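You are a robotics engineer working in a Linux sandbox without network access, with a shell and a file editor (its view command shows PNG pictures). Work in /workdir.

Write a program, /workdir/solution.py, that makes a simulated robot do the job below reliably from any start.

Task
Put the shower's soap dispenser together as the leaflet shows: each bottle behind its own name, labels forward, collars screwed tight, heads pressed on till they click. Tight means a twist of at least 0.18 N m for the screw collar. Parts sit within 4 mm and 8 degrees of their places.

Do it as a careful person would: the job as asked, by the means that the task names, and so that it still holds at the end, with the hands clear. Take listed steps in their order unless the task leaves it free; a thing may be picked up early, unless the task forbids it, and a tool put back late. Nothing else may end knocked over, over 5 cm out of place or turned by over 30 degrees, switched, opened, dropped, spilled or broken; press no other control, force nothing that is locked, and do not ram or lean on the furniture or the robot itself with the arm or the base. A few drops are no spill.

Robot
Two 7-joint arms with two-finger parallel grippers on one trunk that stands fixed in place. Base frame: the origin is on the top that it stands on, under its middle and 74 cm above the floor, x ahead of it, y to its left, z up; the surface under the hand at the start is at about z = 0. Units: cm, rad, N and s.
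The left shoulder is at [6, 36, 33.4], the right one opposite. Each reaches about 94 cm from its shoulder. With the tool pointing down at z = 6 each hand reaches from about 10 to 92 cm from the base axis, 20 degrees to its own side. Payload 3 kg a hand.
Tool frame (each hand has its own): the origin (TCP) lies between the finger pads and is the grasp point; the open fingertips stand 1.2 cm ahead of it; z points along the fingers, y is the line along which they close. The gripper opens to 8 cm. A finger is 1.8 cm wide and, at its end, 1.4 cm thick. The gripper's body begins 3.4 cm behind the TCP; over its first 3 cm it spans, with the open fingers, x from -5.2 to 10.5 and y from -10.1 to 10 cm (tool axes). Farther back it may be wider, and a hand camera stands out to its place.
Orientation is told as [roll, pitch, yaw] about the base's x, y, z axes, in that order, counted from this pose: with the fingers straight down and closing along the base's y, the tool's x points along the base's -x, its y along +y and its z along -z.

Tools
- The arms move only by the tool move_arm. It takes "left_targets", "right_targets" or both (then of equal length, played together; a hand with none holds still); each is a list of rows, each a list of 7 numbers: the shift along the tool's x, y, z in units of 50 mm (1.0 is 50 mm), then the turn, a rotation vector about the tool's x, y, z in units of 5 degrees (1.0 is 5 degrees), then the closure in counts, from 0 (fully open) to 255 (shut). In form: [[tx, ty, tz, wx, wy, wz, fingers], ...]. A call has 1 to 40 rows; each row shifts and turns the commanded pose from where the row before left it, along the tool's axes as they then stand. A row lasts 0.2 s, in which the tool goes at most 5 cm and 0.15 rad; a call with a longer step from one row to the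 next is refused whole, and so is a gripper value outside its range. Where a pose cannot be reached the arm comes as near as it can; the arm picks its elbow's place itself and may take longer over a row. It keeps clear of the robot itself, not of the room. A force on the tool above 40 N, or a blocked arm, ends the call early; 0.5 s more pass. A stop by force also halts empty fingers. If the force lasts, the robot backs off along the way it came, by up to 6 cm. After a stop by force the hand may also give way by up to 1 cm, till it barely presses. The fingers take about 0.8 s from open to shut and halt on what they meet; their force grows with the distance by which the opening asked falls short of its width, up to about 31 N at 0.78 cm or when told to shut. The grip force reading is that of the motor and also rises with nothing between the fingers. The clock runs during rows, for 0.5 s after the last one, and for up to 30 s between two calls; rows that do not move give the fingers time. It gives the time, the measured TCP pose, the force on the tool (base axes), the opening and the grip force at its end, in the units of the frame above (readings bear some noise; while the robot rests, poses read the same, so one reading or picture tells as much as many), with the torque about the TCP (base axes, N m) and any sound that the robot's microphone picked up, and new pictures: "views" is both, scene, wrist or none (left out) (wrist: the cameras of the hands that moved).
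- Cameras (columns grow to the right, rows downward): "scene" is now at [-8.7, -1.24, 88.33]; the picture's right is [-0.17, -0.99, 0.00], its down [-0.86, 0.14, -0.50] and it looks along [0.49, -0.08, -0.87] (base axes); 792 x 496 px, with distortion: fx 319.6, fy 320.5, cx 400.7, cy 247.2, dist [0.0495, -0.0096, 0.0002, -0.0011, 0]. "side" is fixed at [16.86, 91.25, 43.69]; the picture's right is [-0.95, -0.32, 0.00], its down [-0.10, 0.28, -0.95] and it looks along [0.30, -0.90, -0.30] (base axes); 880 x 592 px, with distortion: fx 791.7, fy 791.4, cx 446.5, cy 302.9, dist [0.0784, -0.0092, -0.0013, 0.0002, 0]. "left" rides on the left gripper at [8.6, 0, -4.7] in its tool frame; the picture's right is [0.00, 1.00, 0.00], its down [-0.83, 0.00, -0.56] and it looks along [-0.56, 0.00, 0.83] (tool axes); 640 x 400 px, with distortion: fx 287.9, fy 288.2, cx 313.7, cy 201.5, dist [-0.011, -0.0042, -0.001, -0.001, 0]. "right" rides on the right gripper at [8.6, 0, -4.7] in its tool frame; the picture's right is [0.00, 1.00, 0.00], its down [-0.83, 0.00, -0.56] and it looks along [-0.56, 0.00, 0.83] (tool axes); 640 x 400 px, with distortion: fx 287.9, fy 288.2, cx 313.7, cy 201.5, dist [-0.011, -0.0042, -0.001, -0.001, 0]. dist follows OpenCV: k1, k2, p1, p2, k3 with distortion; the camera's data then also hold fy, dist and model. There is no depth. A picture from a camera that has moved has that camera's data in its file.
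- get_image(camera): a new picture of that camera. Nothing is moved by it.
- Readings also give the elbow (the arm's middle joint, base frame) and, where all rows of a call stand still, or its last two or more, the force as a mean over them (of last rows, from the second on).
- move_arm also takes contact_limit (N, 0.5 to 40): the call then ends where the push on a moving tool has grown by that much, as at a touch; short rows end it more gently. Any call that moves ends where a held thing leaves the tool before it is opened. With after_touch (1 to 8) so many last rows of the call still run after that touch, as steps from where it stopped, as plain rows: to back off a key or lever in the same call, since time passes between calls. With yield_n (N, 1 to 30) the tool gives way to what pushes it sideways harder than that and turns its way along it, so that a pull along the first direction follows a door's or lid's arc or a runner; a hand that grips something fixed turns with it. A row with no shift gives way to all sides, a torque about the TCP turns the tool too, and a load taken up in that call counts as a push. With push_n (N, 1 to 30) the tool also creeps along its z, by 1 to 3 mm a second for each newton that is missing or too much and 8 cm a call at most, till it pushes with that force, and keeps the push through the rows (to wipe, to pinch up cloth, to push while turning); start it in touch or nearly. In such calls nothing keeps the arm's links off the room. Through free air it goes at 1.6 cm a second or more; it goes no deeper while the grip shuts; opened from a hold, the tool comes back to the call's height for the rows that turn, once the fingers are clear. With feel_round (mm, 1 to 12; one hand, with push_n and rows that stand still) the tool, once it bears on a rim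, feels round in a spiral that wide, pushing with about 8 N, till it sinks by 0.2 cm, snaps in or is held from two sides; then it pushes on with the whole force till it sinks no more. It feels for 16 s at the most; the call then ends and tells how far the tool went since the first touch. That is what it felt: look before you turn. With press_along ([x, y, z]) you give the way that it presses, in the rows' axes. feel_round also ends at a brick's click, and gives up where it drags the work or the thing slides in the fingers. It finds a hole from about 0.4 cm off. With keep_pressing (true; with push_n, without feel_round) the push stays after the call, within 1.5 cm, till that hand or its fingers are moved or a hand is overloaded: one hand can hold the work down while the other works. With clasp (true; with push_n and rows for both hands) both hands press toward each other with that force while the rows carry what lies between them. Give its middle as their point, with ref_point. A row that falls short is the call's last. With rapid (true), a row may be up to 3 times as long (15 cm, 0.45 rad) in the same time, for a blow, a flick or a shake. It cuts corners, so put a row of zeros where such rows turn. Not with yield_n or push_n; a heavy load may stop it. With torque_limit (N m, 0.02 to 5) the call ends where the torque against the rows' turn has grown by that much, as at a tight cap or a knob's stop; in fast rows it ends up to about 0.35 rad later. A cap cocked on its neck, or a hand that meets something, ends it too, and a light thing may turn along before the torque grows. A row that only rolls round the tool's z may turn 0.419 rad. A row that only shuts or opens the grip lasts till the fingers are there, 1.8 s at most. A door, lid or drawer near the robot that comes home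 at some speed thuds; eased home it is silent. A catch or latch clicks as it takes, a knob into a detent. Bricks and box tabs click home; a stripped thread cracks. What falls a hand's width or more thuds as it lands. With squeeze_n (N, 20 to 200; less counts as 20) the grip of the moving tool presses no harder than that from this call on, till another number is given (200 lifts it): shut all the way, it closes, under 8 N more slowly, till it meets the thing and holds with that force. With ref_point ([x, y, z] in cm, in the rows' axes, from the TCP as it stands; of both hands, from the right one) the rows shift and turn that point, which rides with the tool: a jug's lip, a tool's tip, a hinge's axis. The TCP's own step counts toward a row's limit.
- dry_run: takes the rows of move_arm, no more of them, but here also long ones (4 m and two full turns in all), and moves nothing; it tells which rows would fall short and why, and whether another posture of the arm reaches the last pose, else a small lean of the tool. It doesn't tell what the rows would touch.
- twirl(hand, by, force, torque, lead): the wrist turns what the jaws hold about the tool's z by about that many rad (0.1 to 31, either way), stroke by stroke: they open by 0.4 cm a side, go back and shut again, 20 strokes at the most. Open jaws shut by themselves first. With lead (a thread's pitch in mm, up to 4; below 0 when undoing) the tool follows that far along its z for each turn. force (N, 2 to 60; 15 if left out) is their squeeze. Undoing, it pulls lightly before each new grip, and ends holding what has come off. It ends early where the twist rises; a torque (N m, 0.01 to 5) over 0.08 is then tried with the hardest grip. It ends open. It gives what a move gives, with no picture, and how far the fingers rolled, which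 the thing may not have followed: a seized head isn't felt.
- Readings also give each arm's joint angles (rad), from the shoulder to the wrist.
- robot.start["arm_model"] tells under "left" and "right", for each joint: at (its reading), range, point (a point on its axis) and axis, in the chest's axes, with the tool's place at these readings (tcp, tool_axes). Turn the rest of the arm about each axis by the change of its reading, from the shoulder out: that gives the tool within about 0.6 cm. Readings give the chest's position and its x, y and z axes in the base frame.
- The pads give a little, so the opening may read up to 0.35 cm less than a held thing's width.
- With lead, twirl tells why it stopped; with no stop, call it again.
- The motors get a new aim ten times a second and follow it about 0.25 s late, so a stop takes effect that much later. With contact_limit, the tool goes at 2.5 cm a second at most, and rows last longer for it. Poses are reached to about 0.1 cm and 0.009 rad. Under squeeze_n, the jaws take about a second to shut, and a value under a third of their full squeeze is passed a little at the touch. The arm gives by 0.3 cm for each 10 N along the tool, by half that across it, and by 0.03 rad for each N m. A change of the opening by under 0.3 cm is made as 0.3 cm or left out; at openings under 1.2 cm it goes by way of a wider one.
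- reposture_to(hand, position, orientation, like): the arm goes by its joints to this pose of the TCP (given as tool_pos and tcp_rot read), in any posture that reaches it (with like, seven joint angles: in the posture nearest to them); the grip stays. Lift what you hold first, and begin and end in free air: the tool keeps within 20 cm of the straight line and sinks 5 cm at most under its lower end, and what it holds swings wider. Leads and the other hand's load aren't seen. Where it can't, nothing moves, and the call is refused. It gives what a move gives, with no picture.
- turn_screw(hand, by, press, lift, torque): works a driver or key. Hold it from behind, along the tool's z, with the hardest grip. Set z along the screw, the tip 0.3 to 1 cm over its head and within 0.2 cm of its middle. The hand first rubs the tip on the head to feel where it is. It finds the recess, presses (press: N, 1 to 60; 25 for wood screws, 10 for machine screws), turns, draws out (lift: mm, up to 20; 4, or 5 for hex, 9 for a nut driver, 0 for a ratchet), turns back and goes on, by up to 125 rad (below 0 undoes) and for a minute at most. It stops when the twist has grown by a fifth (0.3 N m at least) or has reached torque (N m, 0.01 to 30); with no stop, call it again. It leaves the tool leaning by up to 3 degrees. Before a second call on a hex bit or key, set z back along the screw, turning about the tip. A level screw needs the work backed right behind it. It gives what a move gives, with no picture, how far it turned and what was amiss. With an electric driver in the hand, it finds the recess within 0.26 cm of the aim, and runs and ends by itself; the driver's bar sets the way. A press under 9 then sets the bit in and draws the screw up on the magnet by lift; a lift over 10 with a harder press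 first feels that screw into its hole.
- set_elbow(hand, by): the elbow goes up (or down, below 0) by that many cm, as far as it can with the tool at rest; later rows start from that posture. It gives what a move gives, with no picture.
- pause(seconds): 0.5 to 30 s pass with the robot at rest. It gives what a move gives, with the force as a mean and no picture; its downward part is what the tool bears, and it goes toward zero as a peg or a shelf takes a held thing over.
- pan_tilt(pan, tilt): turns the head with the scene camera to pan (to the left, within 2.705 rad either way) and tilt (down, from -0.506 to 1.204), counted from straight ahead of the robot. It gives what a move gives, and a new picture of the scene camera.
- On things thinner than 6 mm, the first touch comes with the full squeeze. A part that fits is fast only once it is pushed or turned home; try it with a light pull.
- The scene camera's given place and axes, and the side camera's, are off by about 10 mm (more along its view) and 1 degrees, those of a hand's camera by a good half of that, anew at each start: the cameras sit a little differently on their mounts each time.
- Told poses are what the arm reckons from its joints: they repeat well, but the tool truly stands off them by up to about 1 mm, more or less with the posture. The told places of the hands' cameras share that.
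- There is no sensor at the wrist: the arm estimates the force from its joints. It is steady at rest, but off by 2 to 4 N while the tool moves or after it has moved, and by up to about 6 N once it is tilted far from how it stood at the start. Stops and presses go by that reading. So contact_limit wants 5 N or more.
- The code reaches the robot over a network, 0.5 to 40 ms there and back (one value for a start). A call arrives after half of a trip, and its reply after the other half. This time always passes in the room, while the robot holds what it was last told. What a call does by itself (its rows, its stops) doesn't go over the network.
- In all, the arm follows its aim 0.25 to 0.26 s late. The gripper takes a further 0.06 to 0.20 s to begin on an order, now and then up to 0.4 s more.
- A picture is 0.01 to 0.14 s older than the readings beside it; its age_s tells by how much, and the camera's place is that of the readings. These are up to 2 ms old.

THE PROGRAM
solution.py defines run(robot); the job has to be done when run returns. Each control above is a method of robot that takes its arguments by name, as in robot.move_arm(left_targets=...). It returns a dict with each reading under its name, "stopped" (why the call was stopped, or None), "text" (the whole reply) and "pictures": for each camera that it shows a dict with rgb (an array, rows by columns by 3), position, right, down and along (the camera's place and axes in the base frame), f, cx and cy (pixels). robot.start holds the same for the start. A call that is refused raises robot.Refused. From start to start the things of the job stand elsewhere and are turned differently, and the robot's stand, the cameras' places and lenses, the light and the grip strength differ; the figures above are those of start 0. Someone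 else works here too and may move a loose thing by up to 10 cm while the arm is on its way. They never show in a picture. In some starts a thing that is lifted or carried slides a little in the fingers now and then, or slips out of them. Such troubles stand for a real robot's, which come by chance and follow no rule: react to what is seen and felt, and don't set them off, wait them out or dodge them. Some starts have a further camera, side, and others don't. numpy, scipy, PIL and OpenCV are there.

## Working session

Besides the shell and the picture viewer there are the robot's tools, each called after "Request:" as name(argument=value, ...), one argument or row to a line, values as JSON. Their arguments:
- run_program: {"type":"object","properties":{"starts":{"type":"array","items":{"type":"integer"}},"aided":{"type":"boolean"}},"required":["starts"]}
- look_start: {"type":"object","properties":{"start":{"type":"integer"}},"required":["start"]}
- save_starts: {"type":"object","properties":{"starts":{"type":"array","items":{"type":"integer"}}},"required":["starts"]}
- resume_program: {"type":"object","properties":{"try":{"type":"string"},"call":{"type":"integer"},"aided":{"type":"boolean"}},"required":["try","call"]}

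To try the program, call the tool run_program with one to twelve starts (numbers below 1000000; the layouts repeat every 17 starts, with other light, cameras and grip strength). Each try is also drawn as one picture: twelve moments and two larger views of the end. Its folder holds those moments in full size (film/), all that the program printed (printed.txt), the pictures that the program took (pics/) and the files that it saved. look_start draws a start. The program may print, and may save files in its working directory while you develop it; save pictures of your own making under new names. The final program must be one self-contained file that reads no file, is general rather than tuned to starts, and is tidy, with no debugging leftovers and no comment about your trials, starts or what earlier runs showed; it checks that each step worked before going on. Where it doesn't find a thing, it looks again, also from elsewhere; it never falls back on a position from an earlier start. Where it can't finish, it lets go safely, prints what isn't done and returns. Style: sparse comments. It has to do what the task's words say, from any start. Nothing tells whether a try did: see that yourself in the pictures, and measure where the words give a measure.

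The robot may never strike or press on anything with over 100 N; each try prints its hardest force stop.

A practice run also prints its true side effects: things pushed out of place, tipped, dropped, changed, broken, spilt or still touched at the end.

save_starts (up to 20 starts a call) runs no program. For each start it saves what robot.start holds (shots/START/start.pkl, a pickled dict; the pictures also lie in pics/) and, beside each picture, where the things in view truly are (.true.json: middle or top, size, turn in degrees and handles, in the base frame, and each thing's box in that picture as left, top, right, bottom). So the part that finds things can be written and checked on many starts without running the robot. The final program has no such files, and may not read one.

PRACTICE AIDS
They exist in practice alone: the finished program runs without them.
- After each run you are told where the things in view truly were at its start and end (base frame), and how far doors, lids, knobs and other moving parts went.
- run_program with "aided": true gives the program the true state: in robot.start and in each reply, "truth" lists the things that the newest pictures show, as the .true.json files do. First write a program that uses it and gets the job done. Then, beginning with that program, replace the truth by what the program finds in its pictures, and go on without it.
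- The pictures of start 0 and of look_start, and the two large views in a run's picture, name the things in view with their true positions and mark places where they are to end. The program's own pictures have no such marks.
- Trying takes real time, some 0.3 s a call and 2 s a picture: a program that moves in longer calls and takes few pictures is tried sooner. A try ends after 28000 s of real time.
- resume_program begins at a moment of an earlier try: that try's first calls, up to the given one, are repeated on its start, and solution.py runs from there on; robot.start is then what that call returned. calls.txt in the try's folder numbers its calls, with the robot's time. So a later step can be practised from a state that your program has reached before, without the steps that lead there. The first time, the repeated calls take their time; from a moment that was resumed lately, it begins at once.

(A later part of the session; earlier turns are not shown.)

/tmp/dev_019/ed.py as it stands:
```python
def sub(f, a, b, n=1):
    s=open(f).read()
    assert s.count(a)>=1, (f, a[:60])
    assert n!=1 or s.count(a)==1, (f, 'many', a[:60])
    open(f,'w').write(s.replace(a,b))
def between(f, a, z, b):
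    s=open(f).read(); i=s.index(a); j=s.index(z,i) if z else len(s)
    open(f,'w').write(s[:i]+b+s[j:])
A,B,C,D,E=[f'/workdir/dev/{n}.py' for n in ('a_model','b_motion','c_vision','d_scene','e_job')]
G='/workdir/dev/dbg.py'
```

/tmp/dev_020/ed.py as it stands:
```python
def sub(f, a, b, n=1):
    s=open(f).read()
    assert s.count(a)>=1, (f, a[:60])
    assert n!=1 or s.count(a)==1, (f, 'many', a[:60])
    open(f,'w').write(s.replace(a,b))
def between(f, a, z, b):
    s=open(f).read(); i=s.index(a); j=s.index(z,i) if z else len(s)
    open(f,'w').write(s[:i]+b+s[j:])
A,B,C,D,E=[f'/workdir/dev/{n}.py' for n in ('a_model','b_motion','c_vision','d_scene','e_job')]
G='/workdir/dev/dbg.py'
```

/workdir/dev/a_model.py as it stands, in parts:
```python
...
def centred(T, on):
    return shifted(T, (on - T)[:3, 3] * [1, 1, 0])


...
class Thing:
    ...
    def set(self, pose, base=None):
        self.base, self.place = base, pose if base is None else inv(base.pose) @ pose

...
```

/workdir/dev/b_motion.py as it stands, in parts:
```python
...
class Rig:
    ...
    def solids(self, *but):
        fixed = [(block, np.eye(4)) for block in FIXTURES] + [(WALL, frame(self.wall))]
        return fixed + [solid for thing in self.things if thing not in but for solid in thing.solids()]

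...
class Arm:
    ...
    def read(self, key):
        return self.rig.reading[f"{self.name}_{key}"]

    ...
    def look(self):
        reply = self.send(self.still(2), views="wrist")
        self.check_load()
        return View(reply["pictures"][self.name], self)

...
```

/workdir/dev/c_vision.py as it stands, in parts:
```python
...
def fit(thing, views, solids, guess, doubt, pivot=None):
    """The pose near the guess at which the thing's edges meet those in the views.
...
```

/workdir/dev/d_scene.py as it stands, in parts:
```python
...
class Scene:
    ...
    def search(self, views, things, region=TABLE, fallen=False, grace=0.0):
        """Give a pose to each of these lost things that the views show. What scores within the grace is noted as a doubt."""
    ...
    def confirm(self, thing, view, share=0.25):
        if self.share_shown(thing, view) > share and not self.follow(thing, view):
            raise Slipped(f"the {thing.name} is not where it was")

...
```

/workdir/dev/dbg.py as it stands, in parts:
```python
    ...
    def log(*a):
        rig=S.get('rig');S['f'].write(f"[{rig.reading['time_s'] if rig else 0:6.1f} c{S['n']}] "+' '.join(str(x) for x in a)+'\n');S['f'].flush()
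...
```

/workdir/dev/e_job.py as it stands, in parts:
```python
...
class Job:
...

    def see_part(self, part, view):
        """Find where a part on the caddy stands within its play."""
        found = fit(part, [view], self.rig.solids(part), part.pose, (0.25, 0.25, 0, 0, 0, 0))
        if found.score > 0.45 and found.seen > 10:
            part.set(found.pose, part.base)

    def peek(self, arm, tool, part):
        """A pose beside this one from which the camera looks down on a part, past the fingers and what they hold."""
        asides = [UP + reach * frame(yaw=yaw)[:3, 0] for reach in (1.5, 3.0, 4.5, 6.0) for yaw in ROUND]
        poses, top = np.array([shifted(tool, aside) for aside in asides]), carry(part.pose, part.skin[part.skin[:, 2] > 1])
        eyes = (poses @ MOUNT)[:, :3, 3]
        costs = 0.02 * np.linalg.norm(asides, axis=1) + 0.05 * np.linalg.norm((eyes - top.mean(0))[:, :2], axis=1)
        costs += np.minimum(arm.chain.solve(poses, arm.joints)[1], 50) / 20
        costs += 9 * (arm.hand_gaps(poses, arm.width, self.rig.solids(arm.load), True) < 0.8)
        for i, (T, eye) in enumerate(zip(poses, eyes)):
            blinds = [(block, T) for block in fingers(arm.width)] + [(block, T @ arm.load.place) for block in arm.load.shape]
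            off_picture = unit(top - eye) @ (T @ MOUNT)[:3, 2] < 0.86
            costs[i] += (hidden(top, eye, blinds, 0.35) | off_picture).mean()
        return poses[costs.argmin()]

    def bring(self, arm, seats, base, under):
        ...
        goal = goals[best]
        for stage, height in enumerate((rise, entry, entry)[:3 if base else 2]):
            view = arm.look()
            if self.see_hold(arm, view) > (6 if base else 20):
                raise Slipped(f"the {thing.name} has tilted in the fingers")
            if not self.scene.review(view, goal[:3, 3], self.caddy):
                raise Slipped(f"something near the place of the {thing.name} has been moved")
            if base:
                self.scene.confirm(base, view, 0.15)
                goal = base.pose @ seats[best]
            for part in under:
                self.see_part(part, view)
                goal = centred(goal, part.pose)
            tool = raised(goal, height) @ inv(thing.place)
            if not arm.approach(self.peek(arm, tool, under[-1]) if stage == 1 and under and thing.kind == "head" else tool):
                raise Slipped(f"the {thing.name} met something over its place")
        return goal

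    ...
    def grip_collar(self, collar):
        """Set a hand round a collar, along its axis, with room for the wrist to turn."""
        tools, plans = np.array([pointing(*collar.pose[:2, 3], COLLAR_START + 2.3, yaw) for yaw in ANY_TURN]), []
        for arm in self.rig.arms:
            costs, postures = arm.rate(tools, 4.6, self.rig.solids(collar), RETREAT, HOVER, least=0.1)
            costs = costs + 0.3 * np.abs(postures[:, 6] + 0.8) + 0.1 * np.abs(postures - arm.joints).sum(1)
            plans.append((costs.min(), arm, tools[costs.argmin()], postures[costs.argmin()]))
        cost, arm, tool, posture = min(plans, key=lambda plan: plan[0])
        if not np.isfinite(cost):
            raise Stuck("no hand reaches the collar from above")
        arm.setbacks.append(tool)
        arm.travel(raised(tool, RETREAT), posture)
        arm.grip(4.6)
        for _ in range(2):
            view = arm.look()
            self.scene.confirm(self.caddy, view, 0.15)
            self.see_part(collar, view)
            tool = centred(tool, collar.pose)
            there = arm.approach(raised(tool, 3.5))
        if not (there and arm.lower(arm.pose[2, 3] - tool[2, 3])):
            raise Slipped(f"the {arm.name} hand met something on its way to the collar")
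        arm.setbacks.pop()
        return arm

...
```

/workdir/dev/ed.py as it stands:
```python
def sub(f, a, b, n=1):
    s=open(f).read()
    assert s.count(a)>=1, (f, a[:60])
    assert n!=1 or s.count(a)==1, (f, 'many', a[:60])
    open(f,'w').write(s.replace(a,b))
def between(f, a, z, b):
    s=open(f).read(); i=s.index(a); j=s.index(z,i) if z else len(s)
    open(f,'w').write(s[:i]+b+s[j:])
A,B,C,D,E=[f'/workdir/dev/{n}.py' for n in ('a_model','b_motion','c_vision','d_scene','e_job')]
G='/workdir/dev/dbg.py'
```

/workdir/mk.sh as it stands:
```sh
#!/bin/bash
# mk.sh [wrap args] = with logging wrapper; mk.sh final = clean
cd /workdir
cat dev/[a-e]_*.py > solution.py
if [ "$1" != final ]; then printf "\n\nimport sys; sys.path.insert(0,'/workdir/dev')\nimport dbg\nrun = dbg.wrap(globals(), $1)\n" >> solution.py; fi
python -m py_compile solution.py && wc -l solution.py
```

View /workdir/v/a.png

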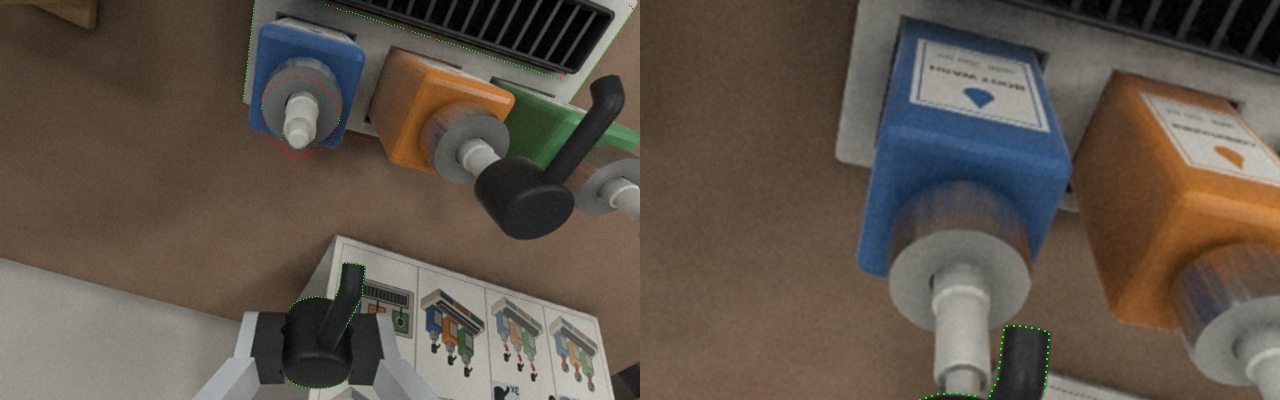

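```bash
cd /workdir && python - <<'E'
import glob,re
n=b=0;P=0;pb=0
for f in sorted(glob.glob('runs/0[456]*/log.txt')):
    L=open(f).read().split('\n')
    for i,l in enumerate(L):
        m=re.search(r'follow caddy s(\S+) n(\d+) moved (\S+)/\S+ err (\S+) (\S+)',l)
        if m:
            n+=1
            if (float(m[4])**2+float(m[5])**2)**.5>.33: b+=1;print(f[5:-8],m[0][12:],'|',re.sub(r'.*see_part','',L[i+1])[:30]) if b<12 else 0
print(n,b)
E
cd dev && cat > /tmp/p.py <<'E'
from ed import *
between(E,'    def see_part(self','    def peek(','''    def see_part(self, part, view):
        """Find where a part on the caddy stands within its play."""
        found = fit(part, [view], self.rig.solids(part), part.pose, (0.25, 0.25, 0, 0, 0, 0))
        if found.score > 0.45 and found.seen > 10:
            part.set(found.pose, part.base)
        return found.score > 0.6 and found.seen > 10

    def see_seat(self, base, parts, view, known):
        """Find the base and these parts on it. Once they are known, the parts alone tell best, if they are seen."""
        if not (known and parts and all([self.see_part(part, view) for part in parts])):
            self.scene.confirm(base, view, 0.15)
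            for part in parts:
                self.see_part(part, view)

''')
sub(E,'''                self.scene.confirm(base, view, 0.15)
                goal = base.pose @ seats[best]
            for part in under:
                self.see_part(part, view)
                goal = centred(goal, part.pose)
''','''                self.see_seat(base, under, view, stage > 0)
                goal = base.pose @ seats[best]
            if under:
                goal = centred(goal, under[-1].pose)
''')
sub(E,'''        for _ in range(2):
            view = arm.look()
            self.scene.confirm(self.caddy, view, 0.15)
            self.see_part(collar, view)
''','''        for known in (False, True):
            self.see_seat(self.caddy, [collar], arm.look(), known)
''')
E
PYTHONPATH=. python /tmp/p.py; cat ../runs/06[12]*/log.txt ../runs/04[56]*/log.txt | grep see_part | awk '{for(i=1;i<=NF;i++) if($i ~ /^s[01]\./){s=substr($i,2); k=$(i-1); n[k]++; if(s<0.6) lo[k]++; if(s<0.45) ll[k]++}} END{for(k in n) print k,n[k],lo[k],ll[k]}'
```

```text
046_start86  s0.35 n181 moved 0.16/0.2 err 0.11 6.21 | [1241.5 c596] > lose caddy [58
062_start14  s0.85 n166 moved 0.44/0.0 err 0.41 0.04 |  collar s0.10 n72 moved 0.03/0
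807 2
pump 200 90 77
bottle 366 70 17
collar 205 9 3
```

```bash
cd /workdir/dev && cat > /tmp/p.py <<'E'
from ed import *
sub(E,"if not (known and parts and all([self.see_part(part, view) for part in parts])):","if not (known and any([self.see_part(part, view) for part in parts])):")
sub(E,"        return found.score > 0.6 and found.seen > 10\n","        return found.score > 0.7 and found.seen > 25\n")
sub(E,'"""Find where a part on the caddy stands within its play."""','"""Find where a part on the caddy stands within its play; True if it is clearly seen."""')
E
PYTHONPATH=. python /tmp/p.py; cd ..; ./mk.sh final; awk 'length>128' solution.py | head -3; cp solution.py v/final_063.py; mkdir -p v/bak063; cp dev/[a-e]_*.py v/bak063/; sed -n '/    def bring/,/    def seat/p' solution.py | tail -22
```

```text
1944 solution.py
        if not np.isfinite(costs[best]):
            raise Slipped(f"the {arm.name} hand cannot bring the {thing.name} to its place")
        arm.setbacks.append(tools[best])
        arm.travel(arm.aloft(raised(tools[best], rise), HOVER), postures[best])
        goal = goals[best]
        for stage, height in enumerate((rise, entry, entry)[:3 if base else 2]):
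            view = arm.look()
            if self.see_hold(arm, view) > (6 if base else 20):
                raise Slipped(f"the {thing.name} has tilted in the fingers")
            if not self.scene.review(view, goal[:3, 3], self.caddy):
                raise Slipped(f"something near the place of the {thing.name} has been moved")
            if base:
                self.see_seat(base, under, view, stage > 0)
                goal = base.pose @ seats[best]
            if under:
                goal = centred(goal, under[-1].pose)
            tool = raised(goal, height) @ inv(thing.place)
            if not arm.approach(self.peek(arm, tool, under[-1]) if stage == 1 and under and thing.kind == "head" else tool):
                raise Slipped(f"the {thing.name} met something over its place")
        return goal

    def seat(self, arm, goal, slack):
```

Request:
run_program(
  starts=[125,126,127,128,129,130],
)

```text
start 125: the program ran to its end; ended at 1105 s after 538 calls; force stops 0; side effects: none; picture: runs/063_start125/film.png
truly, at the start (base frame, cm): dispenser caddy middle [47.1, -8.7, 1.8], turned -91.0 degrees; drip tray middle [27.8, -12.8, 1.1], turned -115.0 degrees; green dispenser bottle middle [49.0, 17.8, 6.1], turned 107.0 degrees; dip pump middle [45.4, -33.4, 8.8], turned -60.0 degrees; orange dispenser bottle middle [27.1, 12.4, 6.1], turned -88.0 degrees; dip pump middle [48.3, -38.6, 8.8], turned -60.0 degrees; blue dispenser bottle middle [33.5, 4.7, 6.1], turned 173.0 degrees; dip pump middle [51.3, -43.8, 8.8], turned -60.0 degrees; screw collar middle [32.3, -28.5, 1.0], turned 94.0 degrees; pump head middle [22.0, -25.8, 1.1], turned -87.0 degrees; screw collar middle [34.9, -36.7, 1.0], turned 78.0 degrees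; pump head middle [25.2, -30.8, 1.1], turned -63.0 degrees; screw collar middle [33.2, -45.4, 1.0], turned 109.0 degrees; pump head middle [26.7, -41.5, 1.1], turned -105.0 degrees; pump stand middle [48.3, -38.6, 6.1], turned -60.0 degrees; leaflet middle [69.1, 12.9, 13.3], turned -93.0 degrees
truly, at the end (base frame, cm): dispenser caddy middle [47.1, -8.7, 1.8], turned -91.0 degrees; drip tray middle [43.6, -8.5, 3.9], turned -91.0 degrees; green dispenser bottle middle [50.1, -1.0, 7.1], turned -91.0 degrees; dip pump middle [49.8, -16.6, 9.8], turned -47.0 degrees; orange dispenser bottle middle [49.9, -8.8, 7.1], turned -90.0 degrees; dip pump middle [49.9, -8.7, 9.8], turned -33.0 degrees; blue dispenser bottle middle [49.8, -16.6, 7.1], turned -92.0 degrees; dip pump middle [50.1, -1.0, 9.8], turned -12.0 degrees; screw collar middle [50.1, -1.0, 12.7], turned 117.0 degrees; pump head middle [48.7, -0.9, 17.5], turned -92.0 degrees; screw collar middle [49.8, -16.6, 12.7], turned 163.0 degrees; pump head middle [48.4, -8.7, 17.5], turned -93.0 degrees; screw collar middle [49.9, -8.8, 12.7], turned 165.0 degrees; pump head middle [48.4, -16.5, 17.4], turned -91.0 degrees
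the collar is not where it was

start 126: the program ran to its end; ended at 1108 s after 539 calls; force stops 0; side effects: none; picture: runs/063_start126/film.png
truly, at the start (base frame, cm): dispenser caddy middle [39.0, 9.7, 1.8], turned 127.0 degrees; drip tray middle [18.8, 11.5, 1.1], turned -84.0 degrees; green dispenser bottle middle [49.6, 43.1, 6.1], turned -100.0 degrees; dip pump middle [44.6, -10.3, 8.8], turned -73.0 degrees; orange dispenser bottle middle [26.0, 28.9, 6.1], turned -138.0 degrees; dip pump middle [46.4, -16.0, 8.8], turned -73.0 degrees; blue dispenser bottle middle [50.7, 33.4, 6.1], turned -139.0 degrees; dip pump middle [48.2, -21.8, 8.8], turned -73.0 degrees; screw collar middle [35.0, -8.0, 1.0], turned 85.0 degrees; pump head middle [15.9, -3.2, 1.1], turned -90.0 degrees; screw collar middle [35.6, -15.8, 1.0], turned -38.0 degrees; pump head middle [28.5, -15.5, 1.1], turned -61.0 degrees; screw collar middle [34.2, -24.6, 1.0], turned 28.0 degrees; pump head middle [13.7, -9.3, 1.1], turned -61.0 degrees; pump stand middle [46.4, -16.0, 6.1], turned -73.0 degrees; leaflet middle [67.7, 39.1, 13.3], turned -94.0 degrees
truly, at the end (base frame, cm): dispenser caddy middle [39.0, 9.7, 1.8], turned 127.0 degrees; drip tray middle [41.8, 11.8, 3.9], turned -53.0 degrees; green dispenser bottle middle [41.6, 1.9, 7.1], turned 127.0 degrees; dip pump middle [32.2, 14.3, 9.8], turned -38.0 degrees; orange dispenser bottle middle [36.9, 8.0, 7.1], turned 128.0 degrees; dip pump middle [36.8, 8.0, 9.8], turned -42.0 degrees; blue dispenser bottle middle [32.1, 14.3, 7.1], turned 127.0 degrees; dip pump middle [41.6, 2.0, 9.8], turned -40.0 degrees; screw collar middle [41.6, 1.9, 12.7], turned 88.0 degrees; pump head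 middle [42.8, 2.9, 17.5], turned 127.0 degrees; screw collar middle [36.9, 8.0, 12.7], turned -21.0 degrees; pump head middle [33.3, 15.2, 17.5], turned 128.0 degrees; screw collar middle [32.1, 14.3, 12.7], turned 60.0 degrees; pump head middle [38.0, 8.9, 17.4], turned 128.0 degrees

start 127: the program ran to its end; ended at 1007 s after 512 calls; force stops 0; side effects: none; picture: runs/063_start127/film.png
truly, at the start (base frame, cm): dispenser caddy middle [40.5, 0.8, 1.8], turned -65.0 degrees; drip tray middle [18.3, 12.4, 1.1], turned -95.0 degrees; green dispenser bottle middle [37.8, 20.5, 6.1], turned -85.0 degrees; dip pump middle [50.2, -23.1, 8.8], turned -73.0 degrees; orange dispenser bottle middle [32.5, 30.1, 6.1], turned -102.0 degrees; dip pump middle [51.9, -28.8, 8.8], turned -73.0 degrees; blue dispenser bottle middle [45.7, 26.0, 6.1], turned -15.0 degrees; dip pump middle [53.7, -34.6, 8.8], turned -73.0 degrees; screw collar middle [35.5, -21.2, 1.0], turned 101.0 degrees; pump head middle [16.6, -11.4, 1.1], turned -126.0 degrees; screw collar middle [40.1, -31.5, 1.0], turned 82.0 degrees; pump head middle [24.2, -23.4, 1.1], turned -72.0 degrees; screw collar middle [33.3, -28.7, 1.0], turned 104.0 degrees; pump head middle [24.1, -29.4, 1.1], turned -109.0 degrees; pump stand middle [51.9, -28.8, 6.1], turned -73.0 degrees; leaflet middle [65.5, 33.4, 13.3], turned -87.0 degrees
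truly, at the end (base frame, cm): dispenser caddy middle [40.5, 0.8, 1.8], turned -65.0 degrees; drip tray middle [37.5, -0.6, 3.9], turned 115.0 degrees; green dispenser bottle middle [39.8, 9.0, 7.1], turned -65.0 degrees; dip pump middle [46.4, -5.1, 9.8], turned -47.0 degrees; orange dispenser bottle middle [43.1, 2.0, 7.1], turned -65.0 degrees; dip pump middle [43.1, 2.0, 9.8], turned -36.0 degrees; blue dispenser bottle middle [46.3, -5.1, 7.1], turned -65.0 degrees; dip pump middle [39.8, 9.1, 9.8], turned -20.0 degrees; screw collar middle [39.8, 9.0, 12.7], turned 121.0 degrees; pump head middle [38.4, 8.4, 17.5], turned -65.0 degrees; screw collar middle [46.3, -5.1, 12.7], turned 63.0 degrees; pump head middle [41.8, 1.4, 17.5], turned -65.0 degrees; screw collar middle [43.1, 2.0, 12.7], turned 123.0 degrees; pump head middle [45.0, -5.7, 17.5], turned -66.0 degrees

start 128: the program ran to its end; ended at 1131 s after 575 calls; force stops 0; side effects: none; picture: runs/063_start128/film.png
truly, at the start (base frame, cm): dispenser caddy middle [54.9, 3.4, 1.8], turned -6.0 degrees; drip tray middle [29.6, 15.7, 1.1], turned -67.0 degrees; green dispenser bottle middle [44.2, 40.9, 6.1], turned 52.0 degrees; dip pump middle [44.5, -11.7, 8.8], turned -80.0 degrees; orange dispenser bottle middle [25.7, 30.1, 6.1], turned -99.0 degrees; dip pump middle [45.5, -17.6, 8.8], turned -80.0 degrees; blue dispenser bottle middle [47.9, 22.4, 6.1], turned 172.0 degrees; dip pump middle [46.5, -23.5, 8.8], turned -80.0 degrees; screw collar middle [35.3, -2.8, 1.0], turned 98.0 degrees; pump head middle [25.7, -1.4, 1.1], turned -56.0 degrees; screw collar middle [35.1, -13.0, 1.0], turned 72.0 degrees; pump head middle [20.6, -12.6, 1.1], turned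 168.0 degrees; screw collar middle [35.4, -24.9, 1.0], turned 55.0 degrees; pump head middle [16.3, -21.3, 1.1], turned 54.0 degrees; pump stand middle [45.5, -17.6, 6.1], turned -80.0 degrees; leaflet middle [65.3, 40.7, 13.3], turned -85.0 degrees
truly, at the end (base frame, cm): dispenser caddy middle [54.9, 3.4, 1.8], turned -6.0 degrees; drip tray middle [54.6, 0.0, 3.9], turned 174.0 degrees; green dispenser bottle middle [47.5, 7.0, 7.1], turned -5.0 degrees; dip pump middle [63.1, 5.4, 9.8], turned -48.0 degrees; orange dispenser bottle middle [55.3, 6.1, 7.1], turned -6.0 degrees; dip pump middle [55.3, 6.0, 9.8], turned -50.0 degrees; blue dispenser bottle middle [63.0, 5.4, 7.1], turned -5.0 degrees; dip pump middle [47.6, 7.0, 9.8], turned -53.0 degrees; screw collar middle [47.5, 7.0, 12.7], turned 118.0 degrees; pump head middle [47.4, 5.6, 17.4], turned -6.0 degrees; screw collar middle [55.3, 6.1, 12.7], turned 92.0 degrees; pump head middle [55.1, 4.5, 17.5], turned -5.0 degrees; screw collar middle [63.0, 5.4, 12.7], turned 90.0 degrees; pump head middle [62.9, 3.9, 17.5], turned -5.0 degrees
the orange bottle has been put down, to be taken anew
the head has been put down, to be taken anew

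start 129: the program ran to its end; ended at 1061 s after 518 calls; force stops 0; side effects: none; picture: runs/063_start129/film.png
truly, at the start (base frame, cm): dispenser caddy middle [39.7, 1.5, 1.8], turned -175.0 degrees; drip tray middle [28.0, -14.6, 1.1], turned 179.0 degrees; green dispenser bottle middle [39.6, 24.1, 6.1], turned -122.0 degrees; dip pump middle [50.7, -23.6, 8.8], turned -88.0 degrees; orange dispenser bottle middle [17.8, 8.1, 6.1], turned -138.0 degrees; dip pump middle [51.0, -29.6, 8.8], turned -88.0 degrees; blue dispenser bottle middle [30.6, 13.9, 6.1], turned 126.0 degrees; dip pump middle [51.2, -35.6, 8.8], turned -88.0 degrees; screw collar middle [40.4, -26.0, 1.0], turned -82.0 degrees; pump head middle [20.7, -24.0, 1.1], turned -62.0 degrees; screw collar middle [31.6, -25.5, 1.0], turned -95.0 degrees; pump head middle [13.4, -24.0, 1.1], turned -77.0 degrees; screw collar middle [34.0, -36.4, 1.0], turned 121.0 degrees; pump head middle [26.1, -38.8, 1.1], turned -89.0 degrees; leaflet middle [67.5, 19.5, 13.3], turned -100.0 degrees; pump stand middle [51.0, -29.6, 6.1], turned -88.0 degrees
truly, at the end (base frame, cm): dispenser caddy middle [39.7, 1.5, 1.8], turned -175.0 degrees; drip tray middle [39.5, 4.8, 3.9], turned -176.0 degrees; green dispenser bottle middle [47.7, -0.7, 7.1], turned -176.0 degrees; dip pump middle [32.2, -1.9, 9.8], turned -57.0 degrees; orange dispenser bottle middle [40.0, -1.3, 7.1], turned -175.0 degrees; dip pump middle [39.9, -1.2, 9.8], turned -57.0 degrees; blue dispenser bottle middle [32.2, -1.9, 7.1], turned -175.0 degrees; dip pump middle [47.7, -0.7, 9.8], turned -55.0 degrees; screw collar middle [47.7, -0.7, 12.7], turned -54.0 degrees; pump head middle [47.6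, 0.8, 17.6], turned -175.0 degrees; screw collar middle [40.0, -1.3, 12.7], turned -64.0 degrees; pump head middle [32.1, -0.4, 17.5], turned -176.0 degrees; screw collar middle [32.2, -1.9, 12.7], turned 47.0 degrees; pump head middle [39.8, 0.2, 17.4], turned -176.0 degrees

start 130: the program ran to its end; ended at 1115 s after 559 calls; force stops 0; side effects: none; picture: runs/063_start130/film.png
truly, at the start (base frame, cm): dispenser caddy middle [58.9, -14.2, 1.8], turned 179.0 degrees; drip tray middle [24.0, -9.6, 1.1], turned -127.0 degrees; green dispenser bottle middle [44.9, 18.8, 6.1], turned -10.0 degrees; dip pump middle [47.5, -31.3, 8.8], turned -93.0 degrees; orange dispenser bottle middle [33.2, 7.7, 6.1], turned -35.0 degrees; dip pump middle [47.2, -37.3, 8.8], turned -93.0 degrees; blue dispenser bottle middle [51.2, -1.4, 6.1], turned -60.0 degrees; dip pump middle [47.0, -43.3, 8.8], turned -93.0 degrees; screw collar middle [33.4, -25.5, 1.0], turned 102.0 degrees; pump head middle [20.3, -23.3, 1.1], turned -117.0 degrees; screw collar middle [37.9, -35.3, 1.0], turned 167.0 degrees; pump head middle [12.9, -23.1, 1.1], turned -115.0 degrees; screw collar middle [39.0, -44.6, 1.0], turned 91.0 degrees; pump head middle [23.2, -39.6, 1.1], turned -150.0 degrees; pump stand middle [47.2, -37.3, 6.1], turned -93.0 degrees; leaflet middle [62.1, 25.7, 13.3], turned -86.0 degrees
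truly, at the end (base frame, cm): dispenser caddy middle [58.9, -14.2, 1.8], turned 179.0 degrees; drip tray middle [59.0, -10.8, 3.9], turned 178.0 degrees; green dispenser bottle middle [66.7, -17.2, 7.1], turned 179.0 degrees; dip pump middle [51.1, -16.8, 9.8], turned -76.0 degrees; orange dispenser bottle middle [58.9, -17.1, 7.1], turned 179.0 degrees; dip pump middle [59.0, -17.1, 9.8], turned -74.0 degrees; blue dispenser bottle middle [51.0, -16.9, 7.1], turned 179.0 degrees; dip pump middle [66.8, -17.2, 9.8], turned -59.0 degrees; screw collar middle [66.7, -17.2, 12.7], turned 114.0 degrees; pump head middle [59.0, -15.6, 17.4], turned 178.0 degrees; screw collar middle [58.9, -17.1, 12.7], turned -169.0 degrees; pump head middle [51.1, -15.4, 17.5], turned 178.0 degrees; screw collar middle [51.0, -16.9, 12.7], turned -171.0 degrees; pump head middle [66.8, -15.7, 17.5], turned 178.0 degrees
the collar is not where it was
the head has been put down, to be taken anew
```

```bash
cd /workdir && cmp solution.py v/final_063.py && echo same
```

```text
same
```

Request:
run_program(
  starts=[131,132,133,134,135,136],
)

```text
start 131: the program ran to its end; ended at 1146 s after 577 calls; force stops 0; side effects: none; picture: runs/064_start131/film.png
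truly, at the start (base frame, cm): dispenser caddy middle [33.4, 7.7, 1.8], turned 178.0 degrees; drip tray middle [14.8, -17.4, 1.1], turned -69.0 degrees; green dispenser bottle middle [45.5, 39.9, 6.1], turned -152.0 degrees; dip pump middle [51.8, -6.1, 8.8], turned -80.0 degrees; orange dispenser bottle middle [20.5, 33.0, 6.1], turned 77.0 degrees; dip pump middle [52.9, -12.0, 8.8], turned -80.0 degrees; blue dispenser bottle middle [32.9, 35.0, 6.1], turned 178.0 degrees; dip pump middle [54.0, -17.9, 8.8], turned -80.0 degrees; screw collar middle [37.8, -7.6, 1.0], turned -172.0 degrees; pump head middle [28.8, -5.8, 1.1], turned -90.0 degrees; screw collar middle [36.2, -14.4, 1.0], turned 62.0 degrees; pump head middle [27.0, -12.6, 1.1], turned -63.0 degrees; screw collar middle [43.1, -23.4, 1.0], turned 128.0 degrees; pump head middle [31.3, -26.3, 1.1], turned -114.0 degrees; pump stand middle [52.9, -12.0, 6.1], turned -80.0 degrees; leaflet middle [67.7, 26.4, 13.3], turned -86.0 degrees
truly, at the end (base frame, cm): dispenser caddy middle [33.4, 7.7, 1.8], turned 178.0 degrees; drip tray middle [33.4, 11.0, 3.9], turned 178.0 degrees; green dispenser bottle middle [41.0, 4.6, 7.1], turned 178.0 degrees; dip pump middle [25.5, 5.1, 9.8], turned -45.0 degrees; orange dispenser bottle middle [33.3, 4.8, 7.1], turned 178.0 degrees; dip pump middle [33.3, 4.8, 9.8], turned -41.0 degrees; blue dispenser bottle middle [25.5, 5.2, 7.1], turned 179.0 degrees; dip pump middle [41.0, 4.5, 9.8], turned -51.0 degrees; screw collar middle [33.3, 4.8, 12.7], turned -172.0 degrees; pump head middle [25.5, 6.6, 17.5], turned 178.0 degrees; screw collar middle [41.0, 4.6, 12.7], turned 70.0 degrees; pump head middle [41.0, 6.0, 17.5], turned 178.0 degrees; screw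 collar middle [25.5, 5.2, 12.7], turned 118.0 degrees; pump head middle [33.4, 6.2, 17.5], turned 177.0 degrees
the orange bottle has been put down, to be taken anew
the head has been put down, to be taken anew

start 132: the program ran to its end; ended at 1115 s after 554 calls; force stops 0; side effects: none; picture: runs/064_start132/film.png
truly, at the start (base frame, cm): dispenser caddy middle [32.4, -1.8, 1.8], turned 124.0 degrees; drip tray middle [50.7, -5.2, 1.1], turned -88.0 degrees; green dispenser bottle middle [30.0, 30.4, 6.1], turned -71.0 degrees; dip pump middle [51.1, -24.7, 8.8], turned -85.0 degrees; orange dispenser bottle middle [30.7, 18.1, 6.1], turned -126.0 degrees; dip pump middle [51.6, -30.7, 8.8], turned -85.0 degrees; blue dispenser bottle middle [40.2, 17.2, 6.1], turned -43.0 degrees; dip pump middle [52.2, -36.7, 8.8], turned -85.0 degrees; screw collar middle [35.4, -22.1, 1.0], turned 118.0 degrees; pump head middle [26.8, -25.1, 1.1], turned -106.0 degrees; screw collar middle [42.7, -26.0, 1.0], turned 80.0 degrees; pump head middle [20.5, -29.7, 1.1], turned -91.0 degrees; screw collar middle [36.8, -31.8, 1.0], turned -73.0 degrees; pump head middle [23.3, -35.6, 1.1], turned -67.0 degrees; pump stand middle [51.6, -30.7, 6.1], turned -85.0 degrees; leaflet middle [65.8, 21.6, 13.3], turned -86.0 degrees
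truly, at the end (base frame, cm): dispenser caddy middle [32.4, -1.8, 1.8], turned 124.0 degrees; drip tray middle [35.2, 0.1, 3.9], turned 124.0 degrees; green dispenser bottle middle [34.5, -9.8, 7.1], turned 124.0 degrees; dip pump middle [25.7, 3.1, 9.8], turned -43.0 degrees; orange dispenser bottle middle [30.1, -3.2, 7.1], turned 124.0 degrees; dip pump middle [30.1, -3.2, 9.8], turned -52.0 degrees; blue dispenser bottle middle [25.7, 3.1, 7.1], turned 124.0 degrees; dip pump middle [34.6, -9.8, 9.8], turned -41.0 degrees; screw collar middle [34.5, -9.8, 12.7], turned 117.0 degrees; pump head middle [35.8, -9.0, 17.4], turned 123.0 degrees; screw collar middle [30.1, -3.2, 12.7], turned 60.0 degrees; pump head middle [26.9, 3.9, 17.5], turned 124.0 degrees; screw collar middle [25.7, 3.1, 12.7], turned -74.0 degrees; pump head middle [31.3, -2.4, 17.4], turned 124.0 degrees
the tray is not where it was
the tray has slipped out of the left hand

start 133: the program ran to its end; ended at 1100 s after 542 calls; force stops 0; side effects: none; picture: runs/064_start133/film.png
truly, at the start (base frame, cm): dispenser caddy middle [41.4, 2.1, 1.8], turned -80.0 degrees; drip tray middle [23.5, -3.1, 1.1], turned 87.0 degrees; green dispenser bottle middle [53.2, 29.1, 6.1], turned -2.0 degrees; dip pump middle [46.1, -24.9, 8.8], turned -92.0 degrees; orange dispenser bottle middle [21.2, 15.0, 6.1], turned -134.0 degrees; dip pump middle [45.9, -30.9, 8.8], turned -92.0 degrees; blue dispenser bottle middle [42.9, 26.4, 6.1], turned 78.0 degrees; dip pump middle [45.7, -36.9, 8.8], turned -92.0 degrees; screw collar middle [32.7, -15.0, 1.0], turned 62.0 degrees; pump head middle [14.9, -6.7, 1.1], turned -71.0 degrees; screw collar middle [31.6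, -25.5, 1.0], turned 78.0 degrees; pump head middle [12.4, -14.9, 1.1], turned -70.0 degrees; screw collar middle [34.8, -35.2, 1.0], turned 78.0 degrees; pump head middle [14.6, -23.1, 1.1], turned -126.0 degrees; pump stand middle [45.9, -30.9, 6.1], turned -92.0 degrees; leaflet middle [69.6, 26.4, 13.3], turned -88.0 degrees
truly, at the end (base frame, cm): dispenser caddy middle [41.4, 2.1, 1.8], turned -80.0 degrees; drip tray middle [38.0, 1.6, 3.9], turned 100.0 degrees; green dispenser bottle middle [42.8, 10.2, 7.1], turned -80.0 degrees; dip pump middle [45.6, -5.2, 9.8], turned -68.0 degrees; orange dispenser bottle middle [44.2, 2.5, 7.1], turned -80.0 degrees; dip pump middle [44.1, 2.4, 9.8], turned -53.0 degrees; blue dispenser bottle middle [45.5, -5.2, 7.1], turned -79.0 degrees; dip pump middle [42.8, 10.3, 9.8], turned -44.0 degrees; screw collar middle [42.8, 10.2, 12.7], turned 83.0 degrees; pump head middle [41.3, 10.0, 17.4], turned -80.0 degrees; screw collar middle [44.2, 2.5, 12.7], turned 97.0 degrees; pump head middle [42.7, 2.2, 17.4], turned -79.0 degrees; screw collar middle [45.5, -5.2, 12.7], turned -141.0 degrees; pump head middle [44.1, -5.4, 17.4], turned -80.0 degrees
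the collar is not where it was
the head has been put down, to be taken anew

start 134: the program ran to its end; ended at 1229 s after 605 calls; force stops 0; side effects: none; picture: runs/064_start134/film.png
truly, at the start (base frame, cm): dispenser caddy middle [30.6, 11.7, 1.8], turned 110.0 degrees; drip tray middle [14.7, 10.9, 1.1], turned -84.0 degrees; green dispenser bottle middle [23.0, 45.1, 6.1], turned 46.0 degrees; dip pump middle [43.3, -8.7, 8.8], turned -106.0 degrees; orange dispenser bottle middle [26.5, 31.5, 6.1], turned -105.0 degrees; dip pump middle [41.6, -14.5, 8.8], turned -106.0 degrees; blue dispenser bottle middle [37.5, 33.5, 6.1], turned 116.0 degrees; dip pump middle [40.0, -20.2, 8.8], turned -106.0 degrees; screw collar middle [29.5, -12.5, 1.0], turned 95.0 degrees; pump head middle [24.3, -5.1, 1.1], turned -87.0 degrees; screw collar middle [30.4, -19.2, 1.0], turned 67.0 degrees; pump head middle [4.6, -11.3, 1.1], turned -86.0 degrees; screw collar middle [27.2, -24.8, 1.0], turned 90.0 degrees; pump head middle [8.5, -22.1, 1.1], turned -119.0 degrees; leaflet middle [58.8, 26.4, 13.3], turned -94.0 degrees; pump stand middle [41.6, -14.5, 6.1], turned -106.0 degrees
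truly, at the end (base frame, cm): dispenser caddy middle [30.6, 11.7, 1.8], turned 110.0 degrees; drip tray middle [33.8, 12.8, 3.9], turned 111.0 degrees; green dispenser bottle middle [30.7, 3.3, 7.1], turned 110.0 degrees; dip pump middle [25.3, 18.1, 9.8], turned -79.0 degrees; orange dispenser bottle middle [28.0, 10.7, 7.1], turned 111.0 degrees; dip pump middle [28.0, 10.7, 9.8], turned -68.0 degrees; blue dispenser bottle middle [25.3, 18.1, 7.1], turned 111.0 degrees; dip pump middle [30.7, 3.4, 9.8], turned -83.0 degrees; screw collar middle [30.7, 3.3, 12.7], turned 92.0 degrees; pump head middle [32.0, 3.9, 17.5], turned 111.0 degrees; screw collar middle [25.3, 18.1, 12.7], turned -173.0 degrees; pump head middle [29.4, 11.3, 17.5], turned 111.0 degrees; screw collar middle [28.0, 10.7, 12.7], turned 46.0 degrees; pump head middle [26.7, 18.6, 17.5], turned 110.0 degrees
the orange bottle has been put down, to be taken anew
the head has been put down, to be taken anew

start 135: the program ran to its end; ended at 1050 s after 531 calls; force stops 0; side effects: none; picture: runs/064_start135/film.png
truly, at the start (base frame, cm): dispenser caddy middle [38.4, 0.9, 1.8], turned 83.0 degrees; drip tray middle [24.6, -3.9, 1.1], turned -104.0 degrees; green dispenser bottle middle [41.8, 31.7, 6.1], turned -110.0 degrees; dip pump middle [53.4, -20.7, 8.8], turned -88.0 degrees; orange dispenser bottle middle [24.6, 12.4, 6.1], turned -133.0 degrees; dip pump middle [53.6, -26.7, 8.8], turned -88.0 degrees; blue dispenser bottle middle [37.2, 21.3, 6.1], turned -162.0 degrees; dip pump middle [53.8, -32.7, 8.8], turned -88.0 degrees; screw collar middle [40.4, -17.4, 1.0], turned 96.0 degrees; pump head middle [27.5, -18.1, 1.1], turned -105.0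 degrees; screw collar middle [34.1, -19.0, 1.0], turned 100.0 degrees; pump head middle [29.6, -26.4, 1.1], turned -136.0 degrees; screw collar middle [42.7, -23.2, 1.0], turned 67.0 degrees; pump head middle [13.1, -24.7, 1.1], turned -65.0 degrees; leaflet middle [66.7, 30.3, 13.3], turned -92.0 degrees; pump stand middle [53.6, -26.7, 6.1], turned -88.0 degrees
truly, at the end (base frame, cm): dispenser caddy middle [38.4, 0.9, 1.8], turned 83.0 degrees; drip tray middle [41.7, 0.5, 3.9], turned -97.0 degrees; green dispenser bottle middle [34.7, -6.5, 7.1], turned 83.0 degrees; dip pump middle [36.7, 9.0, 9.8], turned -52.0 degrees; orange dispenser bottle middle [35.7, 1.2, 7.1], turned 83.0 degrees; dip pump middle [35.7, 1.2, 9.8], turned -55.0 degrees; blue dispenser bottle middle [36.7, 9.0, 7.1], turned 83.0 degrees; dip pump middle [34.6, -6.6, 9.8], turned -52.0 degrees; screw collar middle [34.7, -6.5, 12.7], turned 96.0 degrees; pump head middle [36.1, -6.8, 17.5], turned 82.0 degrees; screw collar middle [36.7, 9.0, 12.7], turned 88.0 degrees; pump head middle [37.2, 1.0, 17.4], turned 82.0 degrees; screw collar middle [35.7, 1.2, 12.7], turned 86.0 degrees; pump head middle [38.1, 8.8, 17.5], turned 82.0 degrees
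the head is not where it was

start 136: the program ran to its end; ended at 1022 s after 508 calls; force stops 0; side effects: none; picture: runs/064_start136/film.png
truly, at the start (base frame, cm): dispenser caddy middle [42.0, -4.3, 1.8], turned -81.0 degrees; drip tray middle [23.5, -9.1, 1.1], turned -56.0 degrees; green dispenser bottle middle [40.4, 29.0, 6.1], turned 90.0 degrees; dip pump middle [54.7, -25.4, 8.8], turned -110.0 degrees; orange dispenser bottle middle [30.8, 24.3, 6.1], turned -74.0 degrees; dip pump middle [52.6, -31.0, 8.8], turned -110.0 degrees; blue dispenser bottle middle [46.9, 15.7, 6.1], turned -105.0 degrees; dip pump middle [50.5, -36.6, 8.8], turned -110.0 degrees; screw collar middle [35.5, -23.5, 1.0], turned 98.0 degrees; pump head middle [23.3, -24.6, 1.1], turned -113.0 degrees; screw collar middle [35.1, -29.9, 1.0], turned 73.0 degrees; pump head middle [34.6, -36.5, 1.1], turned -100.0 degrees; screw collar middle [41.5, -40.3, 1.0], turned 88.0 degrees; pump head middle [25.3, -38.2, 1.1], turned -62.0 degrees; pump stand middle [52.6, -31.0, 6.1], turned -110.0 degrees; leaflet middle [68.0, 25.6, 13.3], turned -88.0 degrees
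truly, at the end (base frame, cm): dispenser caddy middle [42.0, -4.3, 1.8], turned -81.0 degrees; drip tray middle [38.6, -4.7, 3.9], turned 99.0 degrees; green dispenser bottle middle [43.6, 3.8, 7.1], turned -81.0 degrees; dip pump middle [46.0, -11.6, 9.8], turned -98.0 degrees; orange dispenser bottle middle [44.8, -3.8, 7.1], turned -81.0 degrees; dip pump middle [44.8, -3.8, 9.8], turned -76.0 degrees; blue dispenser bottle middle [46.0, -11.6, 7.1], turned -81.0 degrees; dip pump middle [43.6, 3.8, 9.8], turned -68.0 degrees; screw collar middle [43.6, 3.8, 12.7], turned 117.0 degrees; pump head middle [42.1, 3.6, 17.4], turned -81.0 degrees; screw collar middle [44.8, -3.8, 12.7], turned 104.0 degrees; pump head middle [43.4, -4.0, 17.5], turned -81.0 degrees; screw collar middle [46.0, -11.6, 12.7], turned -179.0 degrees; pump head middle [44.5, -11.9, 17.5], turned -81.0 degrees
```

```bash
cd /workdir && cmp solution.py v/final_063.py && echo same && wc -l solution.py && python3 -c "import ast;ast.parse(open('solution.py').read());print('parses')" && grep -n "open(\|np.load\|pickle\|imread\|imwrite\|truth" solution.py | head; grep -n "#" solution.py | head -60
```

```text
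same
1944 solution.py
parses
11:# ---------------------------------------------------------------- poses (cm, degrees)
91:# ---------------------------------------------------------------- shapes
93:# A tint weighs the logs of red, green, blue, the least and the most of them, so that a shape stands out.
155:# Each thing's front is its -y side.
269:# ---------------------------------------------------------------- kinematics
350:# ---------------------------------------------------------------- moving
682:# ---------------------------------------------------------------- choosing a grasp
684:# How far a thing is lifted straight up when taken, and lowered straight down into its place.
689:# The tilts at which a thing may be let go on the table. A small one tips the rest of the way by itself.
903:        # What has to be laid down is easiest to take again with its top toward the robot.
908:# ---------------------------------------------------------------- seeing
983:        if block.lying:  # all but a band of it mirrors the table
1165:# ---------------------------------------------------------------- keeping track of the things
1167:# The score from which a fit is believed, and how far off a first guess of the turn may be.
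1267:        known, thing.place = thing.place, guess  # what rides on it would be there, too
1356:            thing.set(thing.pose @ frame(z=1.9, roll=180))  # on its side it looks alike either way round
1465:# ---------------------------------------------------------------- the job
1467:# How far a thing may turn and sag in the fingers, and the turns in which it fits its seat.
1916:            pump.shape = pump.shape[3:]  # the collar covers the rest
```

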